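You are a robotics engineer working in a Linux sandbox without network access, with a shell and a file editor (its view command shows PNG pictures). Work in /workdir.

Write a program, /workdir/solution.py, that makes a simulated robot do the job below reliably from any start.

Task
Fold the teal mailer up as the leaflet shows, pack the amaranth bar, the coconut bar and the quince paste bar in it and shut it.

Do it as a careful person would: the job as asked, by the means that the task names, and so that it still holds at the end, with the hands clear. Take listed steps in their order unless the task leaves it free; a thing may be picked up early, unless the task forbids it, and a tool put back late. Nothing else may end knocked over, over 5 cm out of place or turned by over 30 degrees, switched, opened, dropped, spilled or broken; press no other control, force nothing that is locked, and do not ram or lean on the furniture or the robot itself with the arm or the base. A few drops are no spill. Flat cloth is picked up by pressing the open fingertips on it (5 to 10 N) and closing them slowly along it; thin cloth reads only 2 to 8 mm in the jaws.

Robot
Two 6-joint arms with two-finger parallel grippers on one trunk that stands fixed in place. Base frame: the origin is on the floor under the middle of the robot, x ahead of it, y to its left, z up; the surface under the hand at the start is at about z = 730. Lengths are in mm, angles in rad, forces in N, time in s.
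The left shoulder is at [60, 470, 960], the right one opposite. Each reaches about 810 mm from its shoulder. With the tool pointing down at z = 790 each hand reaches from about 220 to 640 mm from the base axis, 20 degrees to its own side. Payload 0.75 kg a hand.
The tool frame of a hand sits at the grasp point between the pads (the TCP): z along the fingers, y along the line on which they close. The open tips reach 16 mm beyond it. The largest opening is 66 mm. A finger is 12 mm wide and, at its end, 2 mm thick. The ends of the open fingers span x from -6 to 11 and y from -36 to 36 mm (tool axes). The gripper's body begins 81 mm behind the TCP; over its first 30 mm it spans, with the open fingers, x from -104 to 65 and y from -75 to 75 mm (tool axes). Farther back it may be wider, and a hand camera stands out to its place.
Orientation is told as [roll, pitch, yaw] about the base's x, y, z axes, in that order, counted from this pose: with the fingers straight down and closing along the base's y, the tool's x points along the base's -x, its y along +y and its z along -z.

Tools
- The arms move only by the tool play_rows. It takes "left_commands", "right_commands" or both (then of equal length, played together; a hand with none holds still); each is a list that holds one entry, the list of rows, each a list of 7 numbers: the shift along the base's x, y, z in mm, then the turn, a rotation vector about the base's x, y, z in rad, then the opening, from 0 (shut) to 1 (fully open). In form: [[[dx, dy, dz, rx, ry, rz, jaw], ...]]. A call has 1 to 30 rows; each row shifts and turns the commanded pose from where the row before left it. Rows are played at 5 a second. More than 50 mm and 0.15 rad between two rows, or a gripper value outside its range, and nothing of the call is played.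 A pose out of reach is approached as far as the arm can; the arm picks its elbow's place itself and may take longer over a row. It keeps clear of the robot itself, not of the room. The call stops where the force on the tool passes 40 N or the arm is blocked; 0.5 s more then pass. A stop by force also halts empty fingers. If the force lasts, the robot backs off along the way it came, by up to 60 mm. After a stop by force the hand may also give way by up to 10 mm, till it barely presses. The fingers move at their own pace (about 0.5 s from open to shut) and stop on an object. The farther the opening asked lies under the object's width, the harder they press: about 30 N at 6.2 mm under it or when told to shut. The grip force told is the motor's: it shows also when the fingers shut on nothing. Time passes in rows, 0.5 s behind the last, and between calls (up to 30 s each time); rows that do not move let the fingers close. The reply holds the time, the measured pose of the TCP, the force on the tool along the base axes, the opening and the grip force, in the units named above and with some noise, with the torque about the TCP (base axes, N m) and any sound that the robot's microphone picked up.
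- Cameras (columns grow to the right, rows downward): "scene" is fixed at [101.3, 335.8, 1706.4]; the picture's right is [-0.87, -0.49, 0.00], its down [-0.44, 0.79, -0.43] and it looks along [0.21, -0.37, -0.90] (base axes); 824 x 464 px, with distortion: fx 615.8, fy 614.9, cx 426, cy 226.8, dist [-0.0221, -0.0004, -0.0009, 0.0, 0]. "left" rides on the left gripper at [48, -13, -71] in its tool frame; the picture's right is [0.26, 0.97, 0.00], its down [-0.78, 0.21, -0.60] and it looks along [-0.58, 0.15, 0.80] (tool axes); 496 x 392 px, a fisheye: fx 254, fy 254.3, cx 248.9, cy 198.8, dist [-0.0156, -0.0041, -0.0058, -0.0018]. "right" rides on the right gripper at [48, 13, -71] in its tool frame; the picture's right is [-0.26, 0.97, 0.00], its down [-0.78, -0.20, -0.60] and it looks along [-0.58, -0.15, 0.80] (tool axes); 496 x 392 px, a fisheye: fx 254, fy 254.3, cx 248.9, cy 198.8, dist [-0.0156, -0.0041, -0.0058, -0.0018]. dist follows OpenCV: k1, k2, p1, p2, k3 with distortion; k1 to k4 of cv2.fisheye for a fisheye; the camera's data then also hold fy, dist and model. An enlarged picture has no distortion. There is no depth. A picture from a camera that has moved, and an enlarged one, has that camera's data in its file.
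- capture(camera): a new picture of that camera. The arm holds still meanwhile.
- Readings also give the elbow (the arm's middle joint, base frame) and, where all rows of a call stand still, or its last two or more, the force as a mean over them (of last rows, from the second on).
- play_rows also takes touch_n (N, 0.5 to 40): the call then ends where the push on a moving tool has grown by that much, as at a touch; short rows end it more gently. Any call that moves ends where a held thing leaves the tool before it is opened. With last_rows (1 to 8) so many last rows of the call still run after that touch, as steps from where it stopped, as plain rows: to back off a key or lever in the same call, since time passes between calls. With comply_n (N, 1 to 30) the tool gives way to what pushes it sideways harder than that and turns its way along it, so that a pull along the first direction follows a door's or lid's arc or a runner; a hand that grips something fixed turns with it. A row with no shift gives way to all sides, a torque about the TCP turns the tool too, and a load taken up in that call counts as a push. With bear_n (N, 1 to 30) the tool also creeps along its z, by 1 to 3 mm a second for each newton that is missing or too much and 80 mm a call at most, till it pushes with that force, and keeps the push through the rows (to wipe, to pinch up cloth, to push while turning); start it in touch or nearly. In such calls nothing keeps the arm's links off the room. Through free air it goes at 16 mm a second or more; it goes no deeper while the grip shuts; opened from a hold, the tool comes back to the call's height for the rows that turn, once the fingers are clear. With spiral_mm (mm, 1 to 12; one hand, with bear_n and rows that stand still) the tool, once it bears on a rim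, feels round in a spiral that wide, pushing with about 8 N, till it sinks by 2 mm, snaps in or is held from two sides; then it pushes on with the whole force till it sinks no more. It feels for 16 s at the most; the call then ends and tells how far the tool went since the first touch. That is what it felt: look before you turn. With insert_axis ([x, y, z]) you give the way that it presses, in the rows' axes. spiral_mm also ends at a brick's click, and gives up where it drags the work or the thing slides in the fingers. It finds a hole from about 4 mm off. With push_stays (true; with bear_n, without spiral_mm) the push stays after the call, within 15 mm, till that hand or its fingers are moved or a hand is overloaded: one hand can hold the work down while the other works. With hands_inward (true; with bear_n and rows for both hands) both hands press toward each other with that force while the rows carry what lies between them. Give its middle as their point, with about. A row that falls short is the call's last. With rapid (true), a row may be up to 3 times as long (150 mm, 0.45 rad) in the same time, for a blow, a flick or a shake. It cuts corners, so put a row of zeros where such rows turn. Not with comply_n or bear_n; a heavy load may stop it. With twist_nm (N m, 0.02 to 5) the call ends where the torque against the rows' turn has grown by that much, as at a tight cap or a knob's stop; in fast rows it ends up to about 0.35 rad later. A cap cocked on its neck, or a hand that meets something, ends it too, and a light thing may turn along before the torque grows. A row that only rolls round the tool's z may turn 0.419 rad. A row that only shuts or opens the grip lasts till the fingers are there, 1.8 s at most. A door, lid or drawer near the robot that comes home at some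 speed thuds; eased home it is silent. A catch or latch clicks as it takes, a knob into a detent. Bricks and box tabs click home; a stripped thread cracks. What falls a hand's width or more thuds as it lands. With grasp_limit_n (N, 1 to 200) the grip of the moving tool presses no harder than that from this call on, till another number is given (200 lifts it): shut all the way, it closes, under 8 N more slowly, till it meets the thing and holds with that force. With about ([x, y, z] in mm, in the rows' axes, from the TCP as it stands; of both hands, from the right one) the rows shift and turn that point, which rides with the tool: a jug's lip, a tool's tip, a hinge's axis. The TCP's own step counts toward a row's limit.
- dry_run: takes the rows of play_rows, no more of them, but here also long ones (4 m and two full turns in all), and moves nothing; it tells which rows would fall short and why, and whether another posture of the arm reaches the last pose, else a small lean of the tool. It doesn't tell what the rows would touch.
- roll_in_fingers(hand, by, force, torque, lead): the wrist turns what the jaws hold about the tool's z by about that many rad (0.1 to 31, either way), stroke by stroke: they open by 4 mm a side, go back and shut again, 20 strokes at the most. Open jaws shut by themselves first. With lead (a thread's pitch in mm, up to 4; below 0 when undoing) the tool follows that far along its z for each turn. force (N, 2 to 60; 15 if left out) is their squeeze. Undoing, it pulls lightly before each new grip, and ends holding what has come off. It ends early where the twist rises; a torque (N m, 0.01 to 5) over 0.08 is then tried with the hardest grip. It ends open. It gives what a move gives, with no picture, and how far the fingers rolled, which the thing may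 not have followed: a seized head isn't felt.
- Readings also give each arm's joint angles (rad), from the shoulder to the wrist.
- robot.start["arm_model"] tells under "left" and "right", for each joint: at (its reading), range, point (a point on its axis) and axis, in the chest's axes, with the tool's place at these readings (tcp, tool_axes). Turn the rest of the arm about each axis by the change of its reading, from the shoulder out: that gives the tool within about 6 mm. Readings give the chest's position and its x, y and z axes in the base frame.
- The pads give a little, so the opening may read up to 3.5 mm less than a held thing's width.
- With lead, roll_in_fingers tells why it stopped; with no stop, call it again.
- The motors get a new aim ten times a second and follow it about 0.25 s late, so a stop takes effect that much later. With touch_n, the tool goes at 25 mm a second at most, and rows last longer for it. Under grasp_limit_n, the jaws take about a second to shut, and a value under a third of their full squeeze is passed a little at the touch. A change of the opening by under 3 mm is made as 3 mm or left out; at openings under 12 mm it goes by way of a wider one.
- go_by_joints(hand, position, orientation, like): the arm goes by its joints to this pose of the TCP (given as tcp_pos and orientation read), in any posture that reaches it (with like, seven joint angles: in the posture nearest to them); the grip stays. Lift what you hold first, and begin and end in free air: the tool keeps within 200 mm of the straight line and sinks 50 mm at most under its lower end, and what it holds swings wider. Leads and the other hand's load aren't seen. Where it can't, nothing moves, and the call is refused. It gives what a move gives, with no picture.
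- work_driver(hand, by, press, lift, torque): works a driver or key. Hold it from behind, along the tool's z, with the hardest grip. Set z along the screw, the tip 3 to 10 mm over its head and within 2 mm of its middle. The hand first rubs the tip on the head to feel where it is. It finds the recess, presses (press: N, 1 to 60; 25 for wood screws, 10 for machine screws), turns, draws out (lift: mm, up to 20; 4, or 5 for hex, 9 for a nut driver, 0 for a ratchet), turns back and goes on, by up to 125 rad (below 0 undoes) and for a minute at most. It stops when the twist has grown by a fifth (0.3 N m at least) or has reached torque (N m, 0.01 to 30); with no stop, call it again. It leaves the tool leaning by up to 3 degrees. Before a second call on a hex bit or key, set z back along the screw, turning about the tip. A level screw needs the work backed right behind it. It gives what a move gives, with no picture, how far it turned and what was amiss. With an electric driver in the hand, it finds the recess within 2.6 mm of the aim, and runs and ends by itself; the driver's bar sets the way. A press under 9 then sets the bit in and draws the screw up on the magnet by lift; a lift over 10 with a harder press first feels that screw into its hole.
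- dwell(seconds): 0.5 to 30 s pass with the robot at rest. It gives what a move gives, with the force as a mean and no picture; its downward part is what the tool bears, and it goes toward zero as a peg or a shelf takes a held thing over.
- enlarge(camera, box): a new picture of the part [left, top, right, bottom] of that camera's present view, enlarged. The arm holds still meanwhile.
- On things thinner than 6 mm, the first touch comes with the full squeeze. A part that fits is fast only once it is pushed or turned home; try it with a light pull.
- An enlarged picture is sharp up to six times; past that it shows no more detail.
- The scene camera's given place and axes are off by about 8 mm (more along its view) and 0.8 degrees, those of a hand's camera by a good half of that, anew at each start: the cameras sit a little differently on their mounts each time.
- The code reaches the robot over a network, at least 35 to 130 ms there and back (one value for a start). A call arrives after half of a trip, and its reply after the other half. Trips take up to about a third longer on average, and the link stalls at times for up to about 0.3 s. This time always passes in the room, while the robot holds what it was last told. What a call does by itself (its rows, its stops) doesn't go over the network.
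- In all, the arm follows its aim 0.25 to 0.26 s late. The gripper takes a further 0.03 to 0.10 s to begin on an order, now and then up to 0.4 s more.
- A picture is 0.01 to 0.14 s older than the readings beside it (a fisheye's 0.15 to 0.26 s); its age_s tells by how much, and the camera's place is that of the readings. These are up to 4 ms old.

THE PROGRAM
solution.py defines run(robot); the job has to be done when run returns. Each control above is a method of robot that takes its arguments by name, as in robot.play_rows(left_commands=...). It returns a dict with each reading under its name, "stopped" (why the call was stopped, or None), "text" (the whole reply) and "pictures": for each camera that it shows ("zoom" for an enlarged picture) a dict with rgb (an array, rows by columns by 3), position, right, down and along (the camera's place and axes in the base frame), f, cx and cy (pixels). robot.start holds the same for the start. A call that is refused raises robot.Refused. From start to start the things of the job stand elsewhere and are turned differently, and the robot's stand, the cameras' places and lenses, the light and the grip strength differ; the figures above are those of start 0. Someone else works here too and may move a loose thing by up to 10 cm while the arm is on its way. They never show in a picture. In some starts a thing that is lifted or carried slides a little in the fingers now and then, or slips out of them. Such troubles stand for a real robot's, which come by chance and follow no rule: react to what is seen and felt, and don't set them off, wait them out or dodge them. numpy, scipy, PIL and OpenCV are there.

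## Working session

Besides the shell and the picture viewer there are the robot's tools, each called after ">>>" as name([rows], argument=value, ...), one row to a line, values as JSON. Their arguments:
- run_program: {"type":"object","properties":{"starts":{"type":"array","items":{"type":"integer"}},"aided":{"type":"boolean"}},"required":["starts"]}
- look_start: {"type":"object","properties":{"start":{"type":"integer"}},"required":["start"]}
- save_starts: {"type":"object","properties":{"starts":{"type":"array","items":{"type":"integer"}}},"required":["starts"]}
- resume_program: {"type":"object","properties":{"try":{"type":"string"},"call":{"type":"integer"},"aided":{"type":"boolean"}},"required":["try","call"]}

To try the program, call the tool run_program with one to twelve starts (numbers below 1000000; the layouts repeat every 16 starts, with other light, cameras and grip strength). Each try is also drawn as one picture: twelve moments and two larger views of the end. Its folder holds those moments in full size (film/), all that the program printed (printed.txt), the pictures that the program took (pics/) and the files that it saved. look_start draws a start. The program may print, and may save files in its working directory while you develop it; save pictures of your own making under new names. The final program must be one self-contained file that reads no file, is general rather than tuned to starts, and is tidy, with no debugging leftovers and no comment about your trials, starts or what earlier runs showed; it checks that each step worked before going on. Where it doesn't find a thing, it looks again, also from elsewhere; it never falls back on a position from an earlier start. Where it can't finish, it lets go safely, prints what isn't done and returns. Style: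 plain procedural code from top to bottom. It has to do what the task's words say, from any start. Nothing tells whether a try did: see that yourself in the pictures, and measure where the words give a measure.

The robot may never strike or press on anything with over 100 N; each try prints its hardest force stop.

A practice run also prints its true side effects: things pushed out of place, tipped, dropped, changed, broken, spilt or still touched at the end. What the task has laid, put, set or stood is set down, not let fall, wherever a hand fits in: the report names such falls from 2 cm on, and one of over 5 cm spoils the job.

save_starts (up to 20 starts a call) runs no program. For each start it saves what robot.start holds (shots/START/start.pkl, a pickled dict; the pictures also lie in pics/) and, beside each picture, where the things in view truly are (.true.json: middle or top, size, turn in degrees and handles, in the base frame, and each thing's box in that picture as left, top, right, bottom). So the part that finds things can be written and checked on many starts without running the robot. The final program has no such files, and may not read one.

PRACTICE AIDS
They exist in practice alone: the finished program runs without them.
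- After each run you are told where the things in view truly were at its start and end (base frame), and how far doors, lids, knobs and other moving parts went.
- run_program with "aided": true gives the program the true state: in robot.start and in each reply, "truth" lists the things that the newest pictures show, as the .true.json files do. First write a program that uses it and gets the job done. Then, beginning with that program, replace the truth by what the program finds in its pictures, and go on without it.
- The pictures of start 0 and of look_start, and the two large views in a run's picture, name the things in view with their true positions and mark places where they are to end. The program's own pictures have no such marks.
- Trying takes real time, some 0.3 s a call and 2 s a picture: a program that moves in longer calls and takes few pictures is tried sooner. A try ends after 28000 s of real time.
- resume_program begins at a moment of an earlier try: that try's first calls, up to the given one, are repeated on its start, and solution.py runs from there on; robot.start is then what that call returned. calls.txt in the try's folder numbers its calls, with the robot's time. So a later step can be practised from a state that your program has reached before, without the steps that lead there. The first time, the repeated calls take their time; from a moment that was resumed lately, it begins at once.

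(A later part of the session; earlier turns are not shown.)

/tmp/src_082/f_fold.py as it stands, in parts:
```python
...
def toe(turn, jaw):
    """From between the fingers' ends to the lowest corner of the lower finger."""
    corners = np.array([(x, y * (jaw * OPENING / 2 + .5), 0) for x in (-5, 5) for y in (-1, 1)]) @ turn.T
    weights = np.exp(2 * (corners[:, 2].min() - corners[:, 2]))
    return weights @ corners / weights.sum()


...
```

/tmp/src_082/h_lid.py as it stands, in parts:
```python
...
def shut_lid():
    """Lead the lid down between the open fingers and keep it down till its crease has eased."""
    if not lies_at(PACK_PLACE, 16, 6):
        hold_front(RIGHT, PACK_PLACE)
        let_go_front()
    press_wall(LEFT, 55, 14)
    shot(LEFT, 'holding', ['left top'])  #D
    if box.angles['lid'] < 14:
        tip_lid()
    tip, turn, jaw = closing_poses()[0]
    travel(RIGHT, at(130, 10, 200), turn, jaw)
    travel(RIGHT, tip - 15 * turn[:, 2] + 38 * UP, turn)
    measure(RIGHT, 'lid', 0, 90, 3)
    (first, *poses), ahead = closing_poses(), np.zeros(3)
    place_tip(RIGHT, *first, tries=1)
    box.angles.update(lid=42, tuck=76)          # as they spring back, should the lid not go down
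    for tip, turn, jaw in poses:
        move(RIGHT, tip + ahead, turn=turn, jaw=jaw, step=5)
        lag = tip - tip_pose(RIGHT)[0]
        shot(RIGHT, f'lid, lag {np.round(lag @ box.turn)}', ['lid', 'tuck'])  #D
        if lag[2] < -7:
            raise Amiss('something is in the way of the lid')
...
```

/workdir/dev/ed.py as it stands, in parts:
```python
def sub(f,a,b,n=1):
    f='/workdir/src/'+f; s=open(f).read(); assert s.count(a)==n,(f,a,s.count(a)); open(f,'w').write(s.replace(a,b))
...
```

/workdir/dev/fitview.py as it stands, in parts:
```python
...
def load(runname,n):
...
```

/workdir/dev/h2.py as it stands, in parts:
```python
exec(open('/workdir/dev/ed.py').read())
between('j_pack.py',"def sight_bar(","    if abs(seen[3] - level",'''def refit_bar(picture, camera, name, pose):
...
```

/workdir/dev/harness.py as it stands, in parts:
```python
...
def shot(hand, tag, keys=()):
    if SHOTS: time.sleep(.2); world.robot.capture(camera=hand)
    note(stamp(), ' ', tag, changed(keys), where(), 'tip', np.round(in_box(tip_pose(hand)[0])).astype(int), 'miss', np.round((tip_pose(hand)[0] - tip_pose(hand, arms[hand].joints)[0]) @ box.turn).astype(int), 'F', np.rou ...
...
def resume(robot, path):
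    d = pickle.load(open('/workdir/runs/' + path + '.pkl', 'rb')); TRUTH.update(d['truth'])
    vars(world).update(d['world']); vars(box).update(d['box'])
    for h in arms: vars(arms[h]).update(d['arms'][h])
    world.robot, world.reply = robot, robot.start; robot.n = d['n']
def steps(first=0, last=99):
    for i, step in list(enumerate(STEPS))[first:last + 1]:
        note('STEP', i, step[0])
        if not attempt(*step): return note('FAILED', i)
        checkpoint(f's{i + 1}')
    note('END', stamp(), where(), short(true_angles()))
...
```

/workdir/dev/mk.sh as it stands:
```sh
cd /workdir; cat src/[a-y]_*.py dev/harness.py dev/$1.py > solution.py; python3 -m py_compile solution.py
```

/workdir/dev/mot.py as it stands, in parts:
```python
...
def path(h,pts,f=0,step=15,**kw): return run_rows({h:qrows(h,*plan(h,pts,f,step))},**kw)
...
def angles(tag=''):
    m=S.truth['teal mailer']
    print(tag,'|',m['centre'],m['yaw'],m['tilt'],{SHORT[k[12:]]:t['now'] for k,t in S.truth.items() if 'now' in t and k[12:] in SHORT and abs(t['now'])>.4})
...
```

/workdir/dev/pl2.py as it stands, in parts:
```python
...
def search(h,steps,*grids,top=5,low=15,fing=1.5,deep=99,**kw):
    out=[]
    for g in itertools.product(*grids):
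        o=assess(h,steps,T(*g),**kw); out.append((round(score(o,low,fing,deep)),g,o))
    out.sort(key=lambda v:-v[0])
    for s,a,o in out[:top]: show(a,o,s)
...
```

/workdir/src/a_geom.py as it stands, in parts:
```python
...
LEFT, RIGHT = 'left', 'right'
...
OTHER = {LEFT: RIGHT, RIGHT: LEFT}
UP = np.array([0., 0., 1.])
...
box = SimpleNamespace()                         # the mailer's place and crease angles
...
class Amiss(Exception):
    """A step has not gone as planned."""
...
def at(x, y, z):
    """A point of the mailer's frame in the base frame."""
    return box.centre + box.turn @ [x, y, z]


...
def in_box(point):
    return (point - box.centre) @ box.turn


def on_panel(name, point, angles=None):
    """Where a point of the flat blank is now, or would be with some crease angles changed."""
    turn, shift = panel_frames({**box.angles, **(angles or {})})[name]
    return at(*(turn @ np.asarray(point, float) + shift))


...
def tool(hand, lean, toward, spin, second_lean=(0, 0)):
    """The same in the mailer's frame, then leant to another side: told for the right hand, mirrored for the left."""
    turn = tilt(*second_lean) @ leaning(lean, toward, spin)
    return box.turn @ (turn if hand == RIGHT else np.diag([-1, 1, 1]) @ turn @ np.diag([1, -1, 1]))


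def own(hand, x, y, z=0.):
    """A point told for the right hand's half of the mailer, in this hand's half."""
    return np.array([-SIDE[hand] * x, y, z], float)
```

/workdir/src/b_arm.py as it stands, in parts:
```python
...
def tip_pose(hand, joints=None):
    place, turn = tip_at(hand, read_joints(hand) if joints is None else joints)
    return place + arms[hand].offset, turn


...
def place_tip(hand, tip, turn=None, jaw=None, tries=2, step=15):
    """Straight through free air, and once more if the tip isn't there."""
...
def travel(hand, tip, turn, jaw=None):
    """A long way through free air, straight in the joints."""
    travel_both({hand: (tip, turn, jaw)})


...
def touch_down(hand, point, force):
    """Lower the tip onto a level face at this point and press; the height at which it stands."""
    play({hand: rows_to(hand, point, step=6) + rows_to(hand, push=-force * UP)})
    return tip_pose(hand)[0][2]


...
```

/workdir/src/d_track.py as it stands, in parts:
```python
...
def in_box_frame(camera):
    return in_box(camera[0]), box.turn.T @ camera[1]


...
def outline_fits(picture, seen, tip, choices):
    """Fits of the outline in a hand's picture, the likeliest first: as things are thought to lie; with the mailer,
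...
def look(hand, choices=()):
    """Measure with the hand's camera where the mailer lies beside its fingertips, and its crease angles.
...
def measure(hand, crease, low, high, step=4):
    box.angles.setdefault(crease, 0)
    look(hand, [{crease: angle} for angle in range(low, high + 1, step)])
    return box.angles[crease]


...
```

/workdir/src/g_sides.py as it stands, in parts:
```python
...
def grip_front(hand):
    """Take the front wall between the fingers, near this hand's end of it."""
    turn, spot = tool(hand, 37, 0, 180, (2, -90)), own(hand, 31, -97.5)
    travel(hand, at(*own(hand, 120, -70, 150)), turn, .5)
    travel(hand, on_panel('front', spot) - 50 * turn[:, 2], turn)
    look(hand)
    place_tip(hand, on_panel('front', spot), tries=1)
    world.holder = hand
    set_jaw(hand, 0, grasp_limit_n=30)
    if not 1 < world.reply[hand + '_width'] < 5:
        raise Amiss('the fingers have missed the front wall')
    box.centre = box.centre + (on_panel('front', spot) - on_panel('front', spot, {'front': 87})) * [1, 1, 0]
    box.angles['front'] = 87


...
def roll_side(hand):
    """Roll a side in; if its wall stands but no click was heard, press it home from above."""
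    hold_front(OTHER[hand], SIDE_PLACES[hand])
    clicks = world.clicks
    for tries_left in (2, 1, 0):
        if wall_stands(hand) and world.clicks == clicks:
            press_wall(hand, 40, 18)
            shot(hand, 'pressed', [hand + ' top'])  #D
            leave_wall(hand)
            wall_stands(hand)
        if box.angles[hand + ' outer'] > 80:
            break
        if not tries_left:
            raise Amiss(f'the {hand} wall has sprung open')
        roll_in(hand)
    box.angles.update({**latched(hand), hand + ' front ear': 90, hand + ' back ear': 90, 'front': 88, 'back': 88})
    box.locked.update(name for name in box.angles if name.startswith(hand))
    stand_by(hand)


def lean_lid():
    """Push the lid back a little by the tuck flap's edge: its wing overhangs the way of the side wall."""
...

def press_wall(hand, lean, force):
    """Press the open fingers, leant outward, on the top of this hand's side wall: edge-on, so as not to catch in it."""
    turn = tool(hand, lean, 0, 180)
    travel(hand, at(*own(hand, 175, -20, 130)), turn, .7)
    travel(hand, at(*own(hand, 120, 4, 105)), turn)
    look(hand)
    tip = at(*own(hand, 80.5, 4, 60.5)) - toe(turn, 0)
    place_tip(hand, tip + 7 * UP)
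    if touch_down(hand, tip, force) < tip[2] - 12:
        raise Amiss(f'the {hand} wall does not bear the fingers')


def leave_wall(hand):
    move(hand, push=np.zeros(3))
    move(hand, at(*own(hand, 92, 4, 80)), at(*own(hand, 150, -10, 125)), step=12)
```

```bash
cd /workdir; cat > /tmp/e1.py <<'EOF'
exec(open('/workdir/dev/ed.py').read())
sub('g_sides.py', '''    box.centre = box.centre + (on_panel('front', spot) - on_panel('front', spot, {'front': 87})) * [1, 1, 0]
    box.angles['front'] = 87
''', '''    if 'front' not in box.locked:
        box.centre = box.centre + (on_panel('front', spot) - on_panel('front', spot, {'front': 87})) * [1, 1, 0]
        box.angles['front'] = 87
''')
sub('g_sides.py', '''    box.locked.update(name for name in box.angles if name.startswith(hand))
''', '''    box.locked.update(name for name in box.angles if name.startswith(hand))
    if OTHER[hand] + ' outer' in box.locked:
        box.angles.update(front=89, back=89.5)
        box.locked.update(('front', 'back'))
''')
sub('g_sides.py', '''def press_wall(hand, lean, force):
    """Press the open fingers, leant outward, on the top of this hand's side wall: edge-on, so as not to catch in it."""
    turn = tool(hand, lean, 0, 180)
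    travel(hand, at(*own(hand, 175, -20, 130)), turn, .7)
    travel(hand, at(*own(hand, 120, 4, 105)), turn)
    look(hand)
    tip = at(*own(hand, 80.5, 4, 60.5)) - toe(turn, 0)
    place_tip(hand, tip + 7 * UP)
    if touch_down(hand, tip, force) < tip[2] - 12:
        raise Amiss(f'the {hand} wall does not bear the fingers')
''', '''def press_wall(hand, lean, force, choices=()):
    """Press the open fingers, leant outward, on the top of this hand's side wall: edge-on, so as not to catch in it.

    If they sink below its top, they have slid down its outside and are set farther in."""
    turn = tool(hand, lean, 0, 180)
    travel(hand, at(*own(hand, 175, -20, 130)), turn, .7)
    for x in (80, 78, 76):
        travel(hand, at(*own(hand, 120, 4, 105)), turn)
        look(hand, choices)
        tip = at(*own(hand, x, 4, 60.5)) - toe(turn, 0)
        place_tip(hand, tip + 7 * UP)
        if touch_down(hand, tip, force) > tip[2] - 4:
            return
        shot(hand, 'SLID OFF')  #D
        leave_wall(hand)
    raise Amiss(f'the {hand} wall does not bear the fingers')
''')
sub('h_lid.py', '''    press_wall(LEFT, 55, 14)
''', '''    press_wall(LEFT, 55, 14, [{'lid': lid} for lid in range(-50, 91, 5)])
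''')
EOF
python3 /tmp/e1.py; cat dev/fitview.py; grep -n "def toe" -A12 src/*.py; grep -h "holding\|pressed" runs/08[0-26]_*/log.txt | sed 's/  */ /g; s/\[ /[/g' | awk '{$1="";$2=""; print}' | cut -c1-120 | head -60
```

```text
# usage: fitview.py RUN n [n...] : draw predicted edges (green found / red not) for hand pictures of a dev run, with true angles
import sys,glob,pickle,json
import numpy as np, cv2
from PIL import Image
src=''.join(''.join(l for l in open(f) if not l.rstrip().endswith('#D'))+'\n' for f in sorted(glob.glob('/workdir/src/[a-y]_*.py')))
exec(src)
SHORT = {'back wall': 'back', 'front wall': 'front', 'lid': 'lid', 'tuck flap': 'tuck'}
for _h in SIDE:
    for _c, _d in (('outer wall', 'outer'), ('wall top', 'top'), ('inner wall', 'inner'), ('front ear', 'front ear'), ('back ear', 'back ear'), ('lid wing', 'wing')): SHORT[_h + ' ' + _c] = _h + ' ' + _d
def load(runname,n):
    run=sorted(glob.glob(f'/workdir/runs/{runname}*'))[-1]
    R=pickle.load(open(run+'/rec.pkl','rb')); P=sorted(glob.glob(run+'/pics/*.png'),key=lambda f:int(f.split('/')[-1].split('_')[0])); P=P[len(P)-len(R):]
    world.casts={}
    for r,p in zip(R,P):
        if r['n']==n: break
    for r2,p2 in list(zip(R,P))[::6]:
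        if r2['cam']==r['cam']: without_cast(np.array(Image.open(p2).convert('RGB')),r['cam'])
    pic=json.load(open(p[:-4]+'.json')); pic['rgb']=np.array(Image.open(p).convert('RGB'))
    vars(box).update(r['box'])
    hiding=[]
    for h in SIDE:
        tip,turn=r['tips'][h]
        hiding+=arm_parts(h,tip,turn,inverse(h,tip-turn@TIP,turn),r['jaws'][h]*66)[:4 if h==r['cam'] else None]
    prepare(pic,r['cam'],r['pose'],hiding)
    true={SHORT[k[12:]]: t['now'] for k, t in r['truth'].items() if 'now' in t and k[12:] in SHORT}
    return pic,r,true
def draw(pic,seen,angles,z=2):
    chosen,pixels,outward,scale=edge_pixels(pic,seen,angles)
    ways=find_edges(pic['teal'],pixels,outward,np.clip(1.5*scale,2.5,45))
    im=cv2.resize(pic['rgb'],None,fx=z,fy=z,interpolation=cv2.INTER_CUBIC)
    for p,w in zip(pixels,ways): cv2.circle(im,tuple(np.round((p+.5)*z-.5).astype(int).tolist()),2,(255,0,0) if np.isnan(w) else (255,255,0),-1)
    return im
if __name__=='__main__':
    ims=[]
    for a in sys.argv[1:]:
        runname,n=a.split(':')
        pic,r,true=load(runname,int(n))
        tip=in_box(r['tips'][r['cam']][0])
        seen,angles,f,s=fit_outline(pic,in_box_frame(r['pose']),{**box.angles,**true},(4,4,2,.012,.012,.025),doubts(),pivot=tip)
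        print(a,f,round(s,2),np.round(seen[0]-in_box_frame(r['pose'])[0],1),{k:round(angles[k]-v) for k,v in true.items() if abs(angles.get(k,0)-v)>2})
        ims.append(draw(pic,seen,angles))
    Image.fromarray(np.hstack(ims)).save('/tmp/a.png')
src/f_fold.py:5:def toe(turn, jaw):
src/f_fold.py-6-    """From between the fingers' ends to the lowest corner of the lower finger."""
src/f_fold.py-7-    corners = np.array([(x, y * (jaw * OPENING / 2 + .5), 0) for x in (-5, 5) for y in (-1, 1)]) @ turn.T
src/f_fold.py-8-    weights = np.exp(2 * (corners[:, 2].min() - corners[:, 2]))
src/f_fold.py-9-    return weights @ corners / weights.sum()
src/f_fold.py-10-
src/f_fold.py-11-
src/f_fold.py-12-def hold(hand, spot, turn, force):
src/f_fold.py-13-    """Press the shut fingertips on a flat part of the mailer."""
src/f_fold.py-14-    travel(hand, at(*own(hand, *spot)) - 95 * turn[:, 2], turn, 0)
src/f_fold.py-15-    look(hand)
src/f_fold.py-16-    point = at(*own(hand, *spot, HALF_CARD))
src/f_fold.py-17-    place_tip(hand, point - 9 * turn[:, 2], tries=1)
--
src/f_fold.py:27:def toe_to_edge(hand, panel, edge, force):
src/f_fold.py-28-    """Set the lower finger on the table outside an edge and slide it in till it pushes on the edge."""
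src/f_fold.py-29-    arm, out = arms[hand], box.turn @ np.cross(UP, PANELS[panel].axis)
src/f_fold.py-30-    reach, foot = toe(arm.turn, arm.jaw), np.array([*on_panel(panel, edge)[:2], table_height()])
src/f_fold.py-31-    place_tip(hand, foot + 8 * out + 8 * UP - reach)
src/f_fold.py-32-    arm.offset = arm.offset + (foot[2] - reach[2] - touch_down(hand, foot + 8 * out - reach, 2.5)) * UP
src/f_fold.py-33-    play({hand: rows_to(hand, push=-6 * UP) + rows_to(hand, foot - reach, push=-2.5 * out - 6 * UP, step=4)
src/f_fold.py-34-          + rows_to(hand, push=-force * out - 6 * UP)})
src/f_fold.py-35-
src/f_fold.py-36-
src/f_fold.py-37-def prise(hand, creases, panel, edge, top, force):
src/f_fold.py-38-    """Push on a flat panel's edge and carry it up; once it has slipped off, it stays a little raised."""
src/f_fold.py-39-    toe_to_edge(hand, panel, edge, force)
  holding Ltop=81 (388,-27,-88,t0) tip [-77 7 65] miss [-1 2 1] F [-1 1 24] w 45.0
  holding Ltop=82 (388,-28,-88,t0) tip [-75 5 65] miss [-3 2 0] F [-2 1 23] w 45.0
  holding Ltop=95 Linner=84 (377,-36,-90,t1) tip [-75 5 64] miss [0 0 -1] F [5 4 18] w 45.0
  holding Ltop=95 (375,-34,-89,t0) tip [-77 2 64] miss [0 -1 0] F [3 2 20] w 45.0
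  holding Ltop=95 (375,-34,-89,t0) tip [-78 2 64] miss [-2 -1 0] F [2 0 20] w 45.0
  holding Linner=84 Ltop=95 (376,-38,-89,t0) tip [-76 5 65] miss [1 -2 0] F [3 3 20] w 46.9
  holding Ltop=95 (376,-37,-89,t0) tip [-75 2 65] miss [0 -4 1] F [2 0 20] w 46.9
  holding Linner=85 Ltop=94 (380,-39,-89,t0) tip [-77 10 67] miss [-1 0 2] F [1 2 19] w 47.6
  holding Ltop=95 (380,-39,-89,t0) tip [-74 4 66] miss [0 -2 2] F [0 0 22] w 47.6
  holding Ltop=84 (376,-42,-90,t0) tip [-78 8 66] miss [-2 1 1] F [3 3 21] w 47.7
  holding Ltop=84 (376,-41,-90,t0) tip [-78 6 65] miss [-3 1 1] F [1 -1 20] w 47.7
  holding Linner=98 Ltop=81 (378,-31,-90,t0) tip [-79 5 65] miss [-3 1 1] F [-1 1 21] w 45.2
  holding Ltop=81 (378,-31,-90,t0) tip [-75 4 64] miss [-4 1 -1] F [0 2 19] w 45.2
  holding Ltop=95 Linner=84 (376,-33,-90,t0) tip [-77 8 65] miss [-1 2 1] F [4 3 22] w 46.7
  holding Ltop=95 (376,-33,-90,t0) tip [-77 5 65] miss [-2 0 1] F [1 1 21] w 46.7
  pressed front=87 Lwing=-2 Louter=90 Ltop=86 (361,-58,-90,t0) tip [-81 2 67] miss [0 0 4] F [1 2 28] w 46.5
  holding Ltop=86 (374,-34,-89,t0) tip [-78 3 65] miss [-1 -1 1] F [1 0 21] w 45.3
  holding Ltop=86 (374,-34,-89,t0) tip [-78 6 65] miss [-2 -1 1] F [0 0 20] w 45.1
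  holding Ltop=95 Linner=84 (374,-27,-88,t1) tip [-75 6 64] miss [0 0 -1] F [3 0 21] w 45.1
  holding Ltop=95 (361,-28,-89,t0) tip [-79 2 65] miss [0 -2 0] F [5 3 21] w 45.1
  holding Ltop=95 (361,-28,-89,t0) tip [-80 3 66] miss [-1 -1 1] F [2 0 22] w 45.1
  holding Ltop=95 (361,-28,-89,t0) tip [-79 3 65] miss [-1 -1 1] F [2 2 20] w 45.1
  holding Ltop=95 (361,-28,-89,t0) tip [-78 3 66] miss [1 -1 1] F [2 1 20] w 45.1
  holding Louter=90 Ltop=90 Linner=89 (379,-35,-89,t0) tip [-77 5 65] miss [-1 -1 0] F [2 4 22] w 46.4
  holding Ltop=90 (379,-35,-89,t0) tip [-72 1 65] miss [-2 -2 0] F [2 1 21] w 46.8
  holding Linner=84 Ltop=95 (384,-31,-90,t2) tip [-75 3 64] miss [0 0 -1] F [6 4 18] w 46.9
  holding Ltop=82 (371,-31,-89,t0) tip [-78 6 65] miss [-4 1 1] F [-2 0 20] w 45.3
  holding Ltop=82 (371,-31,-89,t0) tip [-78 6 65] miss [-4 1 1] F [0 1 22] w 45.0
  holding Linner=92 Ltop=88 Louter=90 (386,-31,-89,t0) tip [-77 6 66] miss [0 1 1] F [0 2 22] w 45.2
  holding Ltop=88 (386,-31,-89,t0) tip [-72 5 65] miss [-1 1 1] F [0 0 22] w 45.2
  holding Ltop=86 (379,-34,-89,t0) tip [-77 3 67] miss [0 -1 2] F [0 3 24] w 45.5
  holding Ltop=86 (379,-34,-89,t0) tip [-76 -2 66] miss [-1 -1 1] F [-1 2 23] w 45.2
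  holding Louter=90 Ltop=84 (372,-31,-88,t0) tip [-79 4 66] miss [-1 0 1] F [0 2 24] w 46.8
  holding Ltop=84 (372,-31,-88,t0) tip [-77 3 66] miss [-3 -1 1] F [-1 2 20] w 46.8
  holding Ltop=85 Linner=95 (382,-33,-90,t0) tip [-78 4 66] miss [-1 0 1] F [-2 1 22] w 47.4
  holding Ltop=85 (382,-33,-90,t0) tip [-78 4 66] miss [-1 0 1] F [-1 0 21] w 47.7
  holding Ltop=85 (376,-36,-90,t0) tip [-79 6 65] miss [-1 2 1] F [0 0 20] w 46.8
  holding Ltop=85 (376,-36,-89,t0) tip [-79 7 65] miss [-3 2 1] F [1 1 20] w 46.8
  holding Ltop=85 (374,-36,-89,t0) tip [-78 4 66] miss [0 0 1] F [3 4 22] w 45.2
  holding Ltop=85 (374,-36,-89,t0) tip [-79 1 64] miss [-3 -2 -1] F [-1 0 21] w 44.9
  holding Ltop=82 (380,-31,-89,t0) tip [-79 5 65] miss [-2 1 0] F [2 3 22] w 46.6
  holding Ltop=82 (380,-32,-89,t0) tip [-76 2 63] miss [-4 0 -2] F [-1 1 23] w 46.8
  holding Ltop=85 (377,-35,-90,t0) tip [-78 3 65] miss [-1 -1 0] F [2 2 23] w 45.2
  holding Ltop=85 (377,-35,-90,t0) tip [-75 -1 65] miss [-2 -1 0] F [1 1 20] w 45.2
  holding Linner=84 Ltop=95 (379,-30,-90,t0) tip [-77 4 65] miss [1 0 0] F [2 1 20] w 46.8
  holding Ltop=95 (379,-30,-90,t0) tip [-74 2 65] miss [0 -1 0] F [1 0 21] w 46.8
  holding Ltop=82 (380,-32,-89,t0) tip [-79 4 65] miss [-2 0 1] F [1 1 21] w 47.1
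  holding Ltop=82 (380,-32,-89,t0) tip [-79 4 65] miss [-2 0 0] F [2 1 20] w 47.1
  holding Ltop=86 (371,-38,-89,t0) tip [-79 4 65] miss [-2 0 1] F [0 0 21] w 48.1
  holding Ltop=85 (376,-38,-89,t0) tip [-79 3 65] miss [-2 0 0] F [2 3 20] w 45.0
  holding Ltop=85 (376,-38,-89,t0) tip [-82 3 63] miss [-4 -1 -2] F [0 0 20] w 45.0
  holding Ltop=82 (377,-35,-89,t0) tip [-79 4 65] miss [-1 0 0] F [2 1 21] w 45.2
  holding Ltop=82 (377,-35,-89,t0) tip [-81 5 63] miss [-3 0 -2] F [-1 0 20] w 45.4
  holding Ltop=81 (383,-30,-90,t0) tip [-79 6 66] miss [-2 2 1] F [2 3 24] w 46.7
  holding Ltop=81 (383,-31,-90,t0) tip [-80 6 63] miss [-4 0 -1] F [-1 0 22] w 46.7
  holding Ltop=82 (375,-35,-90,t0) tip [-79 4 65] miss [-1 0 1] F [2 2 23] w 45.8
  holding Ltop=82 (375,-35,-90,t0) tip [-78 5 64] miss [-3 0 -1] F [0 0 22] w 45.8
  holding Ltop=82 (378,-34,-90,t0) tip [-80 7 66] miss [-2 3 1] F [2 2 22] w 44.8
  holding Ltop=82 (377,-34,-90,t0) tip [-76 3 63] miss [-5 2 -1] F [0 0 20] w 45.1
  pressed Ltop=83 (370,-63,-94,t1) tip [-77 0 61] miss [0 -4 -3] F [1 6 24] w 45.8
```

```bash
cd /workdir; cat src/c_see.py
```

```text
# ---------------------------------------------------------------- pictures

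def project(picture, points, camera):
    """Pixels of points, for a camera pose (place, axes) given in the points' frame."""
    q = (np.atleast_2d(points) - camera[0]) @ camera[1]
    model, k = picture.get('model'), picture.get('dist')
    if model == 'fisheye':
        off = np.hypot(q[:, 0], q[:, 1]) + 1e-9
        angle = np.arctan2(off, q[:, 2])
        x, y = q[:, :2].T * angle * np.polyval([*k[3::-1], 1], angle ** 2) / off
    else:
        x, y = q[:, :2].T / np.maximum(q[:, 2], 1e-3)
        if model is not None:
            r2 = np.minimum(x * x + y * y, 2)
            gain = 1 + r2 * (k[0] + r2 * (k[1] + r2 * k[4]))
            x, y = (x * gain + 2 * k[2] * x * y + k[3] * (r2 + 2 * x * x),
                    y * gain + k[2] * (r2 + 2 * y * y) + 2 * k[3] * x * y)
    return np.column_stack([picture['f'] * x + picture['cx'], picture.get('fy', picture['f']) * y + picture['cy']])


def told_camera(picture):
    axes = np.column_stack([picture['right'], picture['down'], picture['along']]).astype(float)
    u, _, v = np.linalg.svd(axes)
    return np.array(picture['position'], float), u @ v


def sample(image, pixels):
    """Values of a one-channel image at pixels of any shape; nan outside it."""
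    flat = pixels.reshape(-1, pixels.shape[-2], 2).astype(np.float32)
    values = cv2.remap(image, flat[..., 0], flat[..., 1], cv2.INTER_LINEAR, borderValue=float('nan'))
    return values.reshape(pixels.shape[:-1])


def arm_parts(hand, tip, turn, joints, width):
    """Clouds of points whose hulls enclose an arm: the fingers, the hand's body, the forearm and the upper arm."""
    def block(xs, ys, zs):
        return np.array([(x, y, z) for x in xs for y in ys for z in zs], float)

    def finger(side, ups):
        return np.vstack([block(np.linspace(-3 - .34 * up, 10 + .21 * up + 5 * (up > 50), 3),
                                side * (width / 2 + np.linspace(-1, min(2.5 + .41 * up, 25), 3)), [TIP[2] + 1 - up])
                          for up in ups])

    parts = [finger(side, ups) for side in (1, -1) for ups in ((0, 25, 50), (56, 70, 90))]
    body = [block((-25, 25), (-80, 80), (-100, -70)), block((-118, 68), (-32, 32), (-140, -68)),
            block((-38, 38), (-38, 38), (-205, -135))]
    ball = block(*[(-45, 45)] * 3)
    wrist = tip - turn @ (TIP + 200 * UP)
    elbow = shoulder(hand) + about_z(-SIDE[hand] * joints[0]) @ about_y(joints[1]) @ LINKS[1]
    return ([(part - TIP) @ turn.T + tip for part in parts + body]
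            + [np.vstack([ball + wrist, ball + elbow]), np.vstack([ball + elbow, ball + shoulder(hand)])])


def without_cast(rgb, source):
    """A picture's channels without the colour cast that grey things have shown in all pictures from this source."""
    image, casts = cv2.GaussianBlur(rgb.astype(np.float32), (0, 0), .6), world.casts.setdefault(source, [])
    grey = (image.min(2) > .83 * image.max(2)) & (image.min(2) > 70) & (image.max(2) < 245)
    if grey.sum() > 2000:
        casts.append(np.median(image[grey] / image[grey].mean(1, keepdims=True), 0))
    gain = 1 / np.median(casts or [np.ones(3)], 0).astype(np.float32)
    return cv2.split(np.minimum(image * gain, 255 * gain.min()))       # what is overexposed stays white


def prepare(picture, source, camera, hiding):
    """Add per pixel the amounts of teal and of warm colour, their shares of the brightness,
    and how far the view is free of the `hiding` clouds."""
    r, g, b = picture['channels'] = without_cast(picture['rgb'], source)
    picture['teal'] = .6 * g + .4 * b - r, (np.minimum(g, 1.15 * b) - r) / (g + 25)
    picture['warm'] = r - np.minimum(g, b), 1.5 * (r - np.minimum(g, b)) / (r + 25)
    picture['free'] = free = np.full(r.shape, 9999, np.float32)
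    for distance, cloud in sorted(((np.linalg.norm(cloud - camera[0], axis=1).min(), cloud) for cloud in hiding),
                                  key=lambda pair: -pair[0]):
        cloud = (cloud[:, None] + cloud[None]).reshape(-1, 3) / 2
        ahead = (cloud - camera[0]) @ camera[1][:, 2] > .15 * np.linalg.norm(cloud - camera[0], axis=1)
        if ahead.sum() > 2:
            hull = cv2.convexHull(np.round(project(picture, cloud[ahead], camera)).astype(np.int32))
            cv2.fillConvexPoly(free, hull, float(distance))
    if picture.get('model') == 'fisheye':
        rows, columns = np.indices(r.shape)
        free[np.hypot(columns - picture['cx'], rows - picture['cy']) > .485 * r.shape[1]] = 0
    return picture


def edge_points(angles, chosen=slice(None)):
    """The sample points on the panels' rims, in the mailer's frame, and the rims' directions."""
    turns, shifts = (np.array(part)[EDGE_PANEL[chosen]] for part in zip(*panel_frames(angles).values()))
    points, along = (np.einsum('nij,nj->ni', turns, flat[chosen]) for flat in (EDGE_POINT, EDGE_ALONG))
    return points + shifts, along


def first_hits(eye, points, angles):
    """For rays from the eye through points: how far the card is (1 at the point), and whether it is teal there."""
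    nearest, teal = np.full(len(points), np.inf), np.zeros(len(points), bool)
    for panel, (turn, shift) in zip(PANELS.values(), panel_frames(angles).values()):
        source, rays = (eye - shift) @ turn, (points - eye) @ turn + 1e-9
        face = (np.clip(source[2], -HALF_CARD, HALF_CARD) - source[2]) / rays[:, 2]
        face[~inside(panel.outline, source[:2] + face[:, None] * rays[:, :2]) | (face <= 0)] = np.inf
        starts, steps = panel.outline - source[:2], np.roll(panel.outline, -1, 0) - panel.outline
        skew = rays[:, :1] * steps[:, 1] - rays[:, 1:2] * steps[:, 0]
        rim = (starts[:, 0] * steps[:, 1] - starts[:, 1] * steps[:, 0]) / skew
        share = (starts[:, 0] * rays[:, 1:2] - starts[:, 1] * rays[:, :1]) / skew
        rim[(np.abs(share - .5) > .5) | (np.abs(source[2] + rim * rays[:, 2:]) > HALF_CARD) | (rim <= 0)] = np.inf
        reach = np.minimum(face, rim.min(1))
        teal = np.where(reach < nearest, (face == reach) | panel.creased[rim.argmin(1)], teal)
        nearest = np.minimum(nearest, reach)
    return nearest, teal


def edge_pixels(picture, camera, angles):
    """For the rim points where teal is seen to end: their numbers, pixels, outward directions and pixels per mm."""
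    points, along = edge_points(angles)
    pixels, distance = project(picture, points, camera), np.linalg.norm(points - camera[0], axis=1)
    ahead = (points - camera[0]) @ camera[1][:, 2] > 10
    chosen = np.flatnonzero(ahead & (sample(picture['free'], pixels[None])[0] > distance))
    points, along, pixels, distance = points[chosen], along[chosen], pixels[chosen], distance[chosen]
    aside = np.cross((points - camera[0]) / distance[:, None], along)
    lengthwise = np.linalg.norm(aside, axis=1)
    aside /= lengthwise[:, None] + 1e-9
    reach, teal = (part.reshape(4, -1) for part in first_hits(
        camera[0], np.vstack([points + way * aside for way in (-1.8, -.4, .4, 1.8)]), angles))
    usable = ((teal[0] == teal[1]) & (teal[1] != teal[2]) & (teal[2] == teal[3]) & (lengthwise > .3)
              & (np.abs(reach[1:3] - 1).min(0) * distance < 6))
    tangent = project(picture, points + along, camera) - pixels
    across = np.column_stack([tangent[:, 1], -tangent[:, 0]]) / (np.linalg.norm(tangent, axis=1)[:, None] + 1e-9)
    across *= np.sign(((project(picture, points + aside, camera) - pixels) * across).sum(1) * (teal[1] - .5))[:, None]
    return chosen[usable], pixels[usable], across[usable], picture['f'] / distance[usable]


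def find_edges(colour, pixels, outward, reach):
    """From each pixel, the way along `outward` to where a colour ends; nan if not within `reach` pixels."""
    steps = np.arange(-np.ceil(reach.max()) - 3, np.ceil(reach.max()) + 3.1, .5)
    probes = pixels[:, None] + outward[:, None] * steps[None, :, None]
    amount, share = (sample(image, probes) for image in colour)
    middle = steps[5:-5]
    fall = np.nan_to_num(amount[:, 3:-7] - amount[:, 7:-3]) / (np.nan_to_num(amount[:, :-10]).clip(0) + 20)
    good = (share[:, :-10] > .2) & (np.minimum(share[:, 10:], share[:, 8:-2]) < .6 * share[:, :-10])
    good &= np.abs(middle) < reach[:, None] + .5
    score = np.where(good, fall * np.exp(-.35 * (middle / reach[:, None]) ** 2), 0)
    best, rows = np.clip(score.argmax(1), 1, len(middle) - 2), np.arange(len(pixels))
    before, peak, after = fall[rows, best - 1], fall[rows, best], fall[rows, best + 1]
    fine = np.clip(.5 * (before - after) / np.minimum(before - 2 * peak + after, -1e-6), -1, 1)
    return np.where(score.max(1) > .12, middle[best] + .5 * fine, np.nan)


def support(picture, camera, angles, missing):
    """How well the picture shows the outline that these crease angles give; a point not found counts as `missing`."""
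    chosen, pixels, outward, scale = edge_pixels(picture, camera, angles)
    if not len(chosen):
        return 0
    ways = find_edges(picture['teal'], pixels, outward, np.clip(3 * scale, 2.5, 45))
    return np.nan_to_num(1 / (1 + (ways / scale / 2) ** 2), nan=missing).sum()


def fit_outline(picture, camera, angles, spread, loose=None, reaches=(12, 8, 5, 3, 2, 1.5), pivot=(0, 0, 0)):
    """Refine a camera's pose in the mailer's frame, and the crease angles named in `loose`.

    `spread` tells how far the pose may be off (shifts in mm, turns about `pivot` in rad) and
    `loose` the same for angles. Gives the pose, the angles, the number of outline points that
    fit, and their share of those that should be seen."""
    names, pivot = list(loose or {}), np.asarray(pivot, float)
    spread = np.array([*spread, *[loose[name] for name in names]], float)
    nudges = np.diag([.02] * 3 + [1e-4] * 3 + [.02] * len(names))

    def state(x):
        turn = turn_by(x[3:6])
        return ((pivot + turn @ (camera[0] - pivot) + x[:3], turn @ camera[1]),
                {**angles, **{name: angles.get(name, 0) + change for name, change in zip(names, x[6:])}})

    def misses(x):
        pose, folded = state(x)
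        return ((project(picture, edge_points(folded, chosen)[0], pose) - targets) * outward).sum(1) / noise

    x, fitting, expected = np.zeros(len(spread)), 0, 1
    for reach in reaches:
        chosen, pixels, outward, scale = edge_pixels(picture, *state(x))
        if len(chosen) < 8:
            break
        ways, expected = find_edges(picture['teal'], pixels, outward, np.clip(reach * scale, 2.5, 45)), len(chosen)
        targets = pixels + outward * np.nan_to_num(ways)[:, None]
        found = ~np.isnan(ways) & (sample(picture['free'], (targets + 2 * outward)[None])[0] > picture['f'] / scale)
        chosen, targets, outward, noise = chosen[found], targets[found], outward[found], np.hypot(.6, .5 * scale[found])
        if len(chosen) < 8:
            break
        for _ in range(3):
            miss = misses(x)
            slopes = np.column_stack([(misses(x + nudge) - miss) / nudge.sum() for nudge in nudges])
            weight = .3 / (1 + (miss / max(reach / 2.5, .8)) ** 2)
            information = (slopes.T * weight) @ slopes + np.diag(spread ** -2)
            x = x - np.linalg.solve(information, (slopes.T * weight) @ miss + x / spread ** 2)
        fitting = int((np.abs(misses(x)) < 1.2).sum())
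    return *state(x), fitting, fitting / expected


# The fingers as the hand's camera sees them: outline points in the tool frame and their directions.

def finger_outline(width):
    points, directions = [], []
    for side in (1, -1):
        face = width / 2 - .08
        for a in np.linspace(2, 36, 18):
            points.append([8.5 + .209 * a, side * (face + .99 + .408 * a), TIP[2] - a])
            directions.append([.209, side * .408, -1])
        for a in np.linspace(.15, .85, 7):
            points.append([8.5 - 10.05 * a, side * face, TIP[2]])
            directions.append([1, 0, 0])
        for a in np.linspace(2, 44, 18):
            points.append([-1.55 - .339 * a, side * (face + .088 * a), TIP[2] - a])
            directions.append([.339, -side * .088, 1])
    return np.array(points), np.array(directions)


def measure_mount(hand, picture):
    """Where the hand's camera really sits in the tool frame, from the open fingers in its picture."""
    place, turn = read_pose(hand)
    told = told_camera(picture)
    nominal = ((told[0] - place) @ turn, turn.T @ told[1])
    points, directions = finger_outline(world.reply[hand + '_width'])

    def mount(x):
        return nominal[0] + x[:3], turn_by(x[3:]) @ nominal[1]

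    def outline(x):
        pixels = project(picture, points, mount(x))
        tangent = project(picture, points + .1 * directions, mount(x)) - pixels
        across = np.column_stack([tangent[:, 1], -tangent[:, 0]]) / np.linalg.norm(tangent, axis=1)[:, None]
        middles = np.repeat(pixels.reshape(2, -1, 2).mean(1), len(points) // 2, 0)
        return pixels, across * np.sign(((pixels - middles) * across).sum(1))[:, None]

    def contrast(x):
        pixels, out = outline(x)
        return np.nansum(np.clip(sample(shade, pixels + 3 * out) - sample(shade, pixels - 3 * out), -.5, .5))

    bright = cv2.GaussianBlur(picture['rgb'].astype(np.float32), (0, 0), .6).max(2)
    shade, sideways = np.log(bright + 30), np.arange(-10, 10.1, 1.25)
    x = max((np.r_[nominal[1] @ [a, b, c], 0, 0, 0] for a in sideways for b in sideways for c in (-9, -4.5, 0, 4.5, 9)),
            key=contrast)
    for reach in (7, 4, 2, 2):
        pixels, out = outline(x)
        steps = np.arange(-reach - 1, reach + 1.1, .25)
        values = sample(bright, pixels[:, None] + out[:, None] * steps[None, :, None])
        rise = np.nan_to_num(values[:, 4:] - values[:, :-4])
        targets, clear = pixels + out * steps[2:-2][rise.argmax(1), None], rise.max(1) > 8
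        x = least_squares(lambda x: np.r_[((project(picture, points, mount(x)) - targets) * out).sum(1) * clear,
                                          x / [8, 8, 8, .008, .008, .008]],
                          x, loss='cauchy', f_scale=max(.7, reach / 5), x_scale=[1, 1, 1, .005, .005, .005]).x
    return mount(x)
```

```bash
cd /workdir; cat > /tmp/e1.py <<'EOF'
exec(open('/workdir/dev/ed.py').read())
sub('h_lid.py', '''    measure(RIGHT, 'lid', 0, 90, 3)
    (first, *poses)''', '''    if measure(RIGHT, 'lid', 0, 90, 3) < 10:
        raise Amiss('the lid does not lean over the box')
    if in_box(tip_pose(LEFT)[0])[2] < 59:
        raise Amiss('the left fingers have slipped off the wall')
    (first, *poses)''')
EOF
python3 /tmp/e1.py
cat > /tmp/t.py <<'EOF'
import sys; sys.argv=['x']
exec(open('/workdir/dev/fitview.py').read().split("if __name__")[0])
import os,re
for run in sorted(glob.glob('/workdir/runs/08[26]_*')):
    L=open(run+'/log.txt').read().split('STEP 22')[-1]
    m=re.search(r'\[(\d+) t=\d+\]\s+look l',L)
    n=int(m[1]); name=os.path.basename(run)
    try: pic,r,true=load(name,n)
    except Exception as e: print(name,'ERR',e); continue
    tip=in_box(r['tips'][r['cam']][0])
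    box.locked|={'front','back'}; box.angles.update(front=89,back=89.5)
    out=[]
    for believed in (box.angles['lid'],0,30):
        box.angles['lid']=believed
        fits=[]
        for fit in outline_fits(pic,in_box_frame(r['pose']),tip,[{'lid':a} for a in range(-50,91,5)]):
            fits.append(fit)
            if fit[3]>.75: break
        f=max(fits,key=lambda f:f[2]*f[3])
        out.append((round(f[1]['lid']),f[2],round(f[3],2),np.round(f[0][0]-in_box_frame(r['pose'])[0],1).tolist()))
    print(name,n,round(true['lid']),out)
EOF
python3 /tmp/t.py
```

```text
082_start163 557 -47 [(-48, 128, 0.96, [0.4, 5.3, 2.4]), (-48, 126, 0.94, [0.4, 5.6, 2.3]), (-48, 128, 0.96, [0.4, 5.5, 2.4])]
082_start174 610 -46 [(-46, 118, 0.95, [1.0, 0.8, 0.1]), (-46, 119, 0.96, [0.8, 0.7, -0.3]), (-46, 119, 0.96, [1.1, 1.0, 0.1])]
082_start177 654 -47 [(-47, 122, 0.98, [1.7, 0.4, 1.7]), (-48, 122, 0.98, [1.7, 0.5, 1.6]), (-48, 122, 0.98, [1.7, 0.6, 1.6])]
082_start180 560 -45 [(-45, 106, 0.95, [0.6, 0.2, -0.5]), (-45, 105, 0.94, [0.7, 0.1, -0.5]), (-45, 106, 0.94, [0.7, 0.3, -0.5])]
082_start181 594 -46 [(-46, 109, 0.94, [-1.0, 3.4, 0.5]), (-46, 111, 0.96, [-1.1, 3.3, 0.5]), (-46, 110, 0.95, [-1.0, 3.3, 0.5])]
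082_start182 571 -48 [(-48, 121, 0.98, [0.6, 3.9, 1.5]), (-48, 120, 0.98, [0.5, 4.0, 1.4]), (-48, 121, 0.98, [0.6, 4.0, 1.4])]
082_start185 623 -47 [(-47, 120, 0.97, [0.7, 2.0, 0.9]), (-48, 120, 0.97, [0.6, 2.0, 0.9]), (-48, 120, 0.97, [0.6, 1.9, 0.8])]
082_start187 564 -48 [(-48, 115, 0.95, [2.6, 2.5, 0.9]), (-48, 116, 0.96, [2.5, 2.4, 0.9]), (-48, 116, 0.96, [2.6, 2.7, 0.9])]
082_start188 558 -47 [(-47, 119, 0.95, [0.9, 3.1, 0.2]), (-47, 120, 0.96, [0.8, 3.2, 0.1]), (-47, 120, 0.97, [0.8, 3.2, 0.1])]
082_start189 613 -47 [(-47, 117, 0.94, [2.2, 0.1, 0.4]), (-47, 117, 0.94, [2.3, 0.1, 0.5]), (-47, 117, 0.94, [2.3, 0.1, 0.5])]
082_start191 562 -47 [(-47, 112, 0.97, [0.2, 1.0, 0.8]), (-48, 113, 0.98, [0.1, 0.9, 0.7]), (-47, 111, 0.97, [0.2, 1.1, 0.6])]
082_start43 576 -48 [(-48, 119, 0.97, [1.4, 1.0, 0.3]), (-48, 119, 0.97, [1.4, 1.0, 0.2]), (-49, 119, 0.97, [1.4, 1.0, 0.2])]
086_start200 550 -47 [(-47, 111, 0.96, [1.7, -0.2, 0.3]), (-47, 112, 0.97, [1.6, -0.2, 0.2]), (-47, 112, 0.97, [1.6, -0.2, 0.2])]
086_start201 582 -48 [(-48, 119, 0.98, [-0.1, 2.9, 1.1]), (-48, 118, 0.97, [-0.1, 3.0, 1.1]), (-48, 118, 0.97, [-0.1, 3.0, 1.1])]
086_start202 598 -46 [(-46, 115, 0.93, [1.0, 0.4, 0.1]), (-46, 111, 0.93, [1.0, 0.4, 0.1]), (-46, 115, 0.93, [1.1, 0.4, 0.1])]
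086_start211 514 -47 [(-48, 99, 0.94, [-0.7, 4.1, 1.3]), (-48, 98, 0.93, [-0.7, 4.1, 1.3]), (-48, 99, 0.94, [-0.7, 4.2, 1.2])]
```

```bash
cd /workdir; grep CHECKPOINT runs/086_start211/log.txt | tail -2; cat > dev/g7.py <<'EOF'
MAXAMISS = 6
_press_wall, _touch_down, _place_tip = press_wall, touch_down, place_tip
FORCED = [1]
def press_wall(hand, lean, force, choices=()):
    if FORCED:
        FORCED.pop()
        turn = tool(hand, lean, 0, 180)
        travel(hand, at(*own(hand, 175, -20, 130)), turn, .7)
        travel(hand, at(*own(hand, 120, 4, 105)), turn)
        look(hand, choices)
        for x in (83, 85, 87):
            tip = at(*own(hand, x, 4, 60.5)) - toe(turn, 0)
            place_tip(hand, tip + 7 * UP)
            z = touch_down(hand, tip, force)
            shot(hand, f'forced {x} {z - tip[2]:.1f}')
            if z < tip[2] - 4: break
            leave_wall(hand)
        return
    _press_wall(hand, lean, force, choices)
def body(robot):
    resume(robot, '086_start211/s22')
    box.angles.update(front=89, back=89.5); box.locked.update(('front', 'back'))
    steps(22)
EOF
sh dev/mk.sh g7
```

```text
CHECKPOINT s22 after call 511 clock 1111.2
CHECKPOINT s23 after call 559 clock 1213.1
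```

>>> resume_program(try="086_start211", call=511, aided=true)

```text
start 211: the program ran to its end; ended at 1269 s after 76 calls; force stops 0; side effects: gift ate is still touched; picture: runs/087_start211/film.png
truly, at the start (base frame, mm): teal mailer middle [348.0, -111.0, 731.0], turned -68.0 degrees; amaranth bar middle [469.0, 162.0, 738.0], turned -83.0 degrees; teal mailer inside top [352.0, -110.0, 733.0], turned -68.0 degrees; coconut bar middle [371.0, 143.0, 738.0], turned 134.0 degrees; quince paste bar middle [570.0, 153.0, 738.0], turned 21.0 degrees; teal mailer left lid wing middle [462.0, 36.0, 731.0], turned to 0.0 degrees (shut 90.0, open 0.0); teal mailer left inner wall middle [281.0, 54.0, 731.0], turned to -0.0 degrees (shut 90.0, open 0.0); teal mailer left back ear middle [383.0, 14.0, 731.0], turned to 0.0 degrees (shut 90.0, open 0.0); teal mailer left wall top middle [293.0, 24.0, 731.0], turned to -0.0 degrees (shut 90.0, open 0.0); teal mailer front wall middle [274.0, -142.0, 731.0], turned to 0.0 degrees (shut 90.0, open 0.0); teal mailer right front ear middle [314.0, -236.0, 731.0], turned to -0.0 degrees (shut 90.0, open 0.0); teal mailer left outer wall middle [306.0, -6.0, 731.0], turned to -0.0 degrees (shut 90.0, open 0.0); teal mailer right outer wall middle [391.0, -216.0, 731.0], turned to -0.0 degrees (shut 90.0, open 0.0); teal mailer back wall middle [424.0, -80.0, 731.0], turned to -0.0 degrees (shut 90.0, open 0.0); teal mailer left front ear middle [236.0, -46.0, 731.0], turned to -0.0 degrees (shut 90.0, open 0.0); teal mailer right wall top middle [404.0, -246.0, 731.0], turned to -0.0 degrees (shut 90.0, open 0.0)
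truly, at the end (base frame, mm): teal mailer middle [322.0, -29.0, 731.0], turned -131.0 degrees; amaranth bar middle [316.0, -29.0, 741.0], turned -129.0 degrees; teal mailer inside top [325.0, -32.0, 733.0], turned -131.0 degrees; coconut bar middle [316.0, -30.0, 757.0], turned 51.0 degrees; quince paste bar middle [315.0, -32.0, 773.0], turned -130.0 degrees; teal mailer left wall top middle [374.0, 32.0, 791.0], turned to 82.2 degrees (shut 90.0, open 0.0); teal mailer left inner wall middle [372.0, 29.0, 763.0], turned to 97.1 degrees (shut 90.0, open 0.0); teal mailer left outer wall middle [376.0, 34.0, 761.0], turned to 89.6 degrees (shut 90.0, open 0.0); teal mailer left back ear middle [396.0, 13.0, 760.0], turned to 89.4 degrees (shut 90.0, open 0.0); teal mailer left front ear middle [352.0, 51.0, 760.0], turned to 89.4 degrees (shut 90.0, open 0.0); teal mailer back wall middle [361.0, -63.0, 761.0], turned to 89.4 degrees (shut 90.0, open 0.0); teal mailer front wall middle [282.0, 5.0, 761.0], turned to 89.5 degrees (shut 90.0, open 0.0); teal mailer left lid wing middle [425.0, -25.0, 840.0], turned to 95.2 degrees (shut 90.0, open 0.0); teal mailer lid middle [390.0, -87.0, 824.0], turned to -47.8 degrees (shut 90.0, open 0.0); teal mailer right wall top middle [269.0, -90.0, 791.0], turned to 82.2 degrees (shut 90.0, open 0.0); teal mailer right inner wall middle [272.0, -87.0, 763.0], turned to 97.1 degrees (shut 90.0, open 0.0)
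truly, parts that move: teal mailer left lid wing turns from 90 (shut) to 0 (open) degrees: 0 at the start, 0 to 158.9 on the way, 95.2 at the end; teal mailer left inner wall turns from 90 (shut) to 0 (open) degrees: -0 at the start, -0 to 110.4 on the way, 97.1 at the end; teal mailer left back ear turns from 90 (shut) to 0 (open) degrees: 0 at the start, -7.4 to 154 on the way, 89.4 at the end; teal mailer left wall top turns from 90 (shut) to 0 (open) degrees: -0 at the start, -0.1 to 90.8 on the way, 82.2 at the end; teal mailer front wall turns from 90 (shut) to 0 (open) degrees: 0 at the start, 0 to 141 on the way, 89.5 at the end; teal mailer right front ear turns from 90 (shut) to 0 (open) degrees: -0 at the start, -12.8 to 154.5 on the way, 89.4 at the end; teal mailer left outer wall turns from 90 (shut) to 0 (open) degrees: -0 at the start, -0 to 90.6 on the way, 89.6 at the end; teal mailer right outer wall turns from 90 (shut) to 0 (open) degrees: -0 at the start, -0 to 90.5 on the way, 89.6 at the end
shut the lid: the right camera does not see the mailer as it should lie
shut the lid: the left camera does not see the mailer as it should lie
shut the lid: the left camera does not see the mailer as it should lie
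shut the lid: the left camera does not see the mailer as it should lie
shut the lid: the fingers have missed the front wall
```

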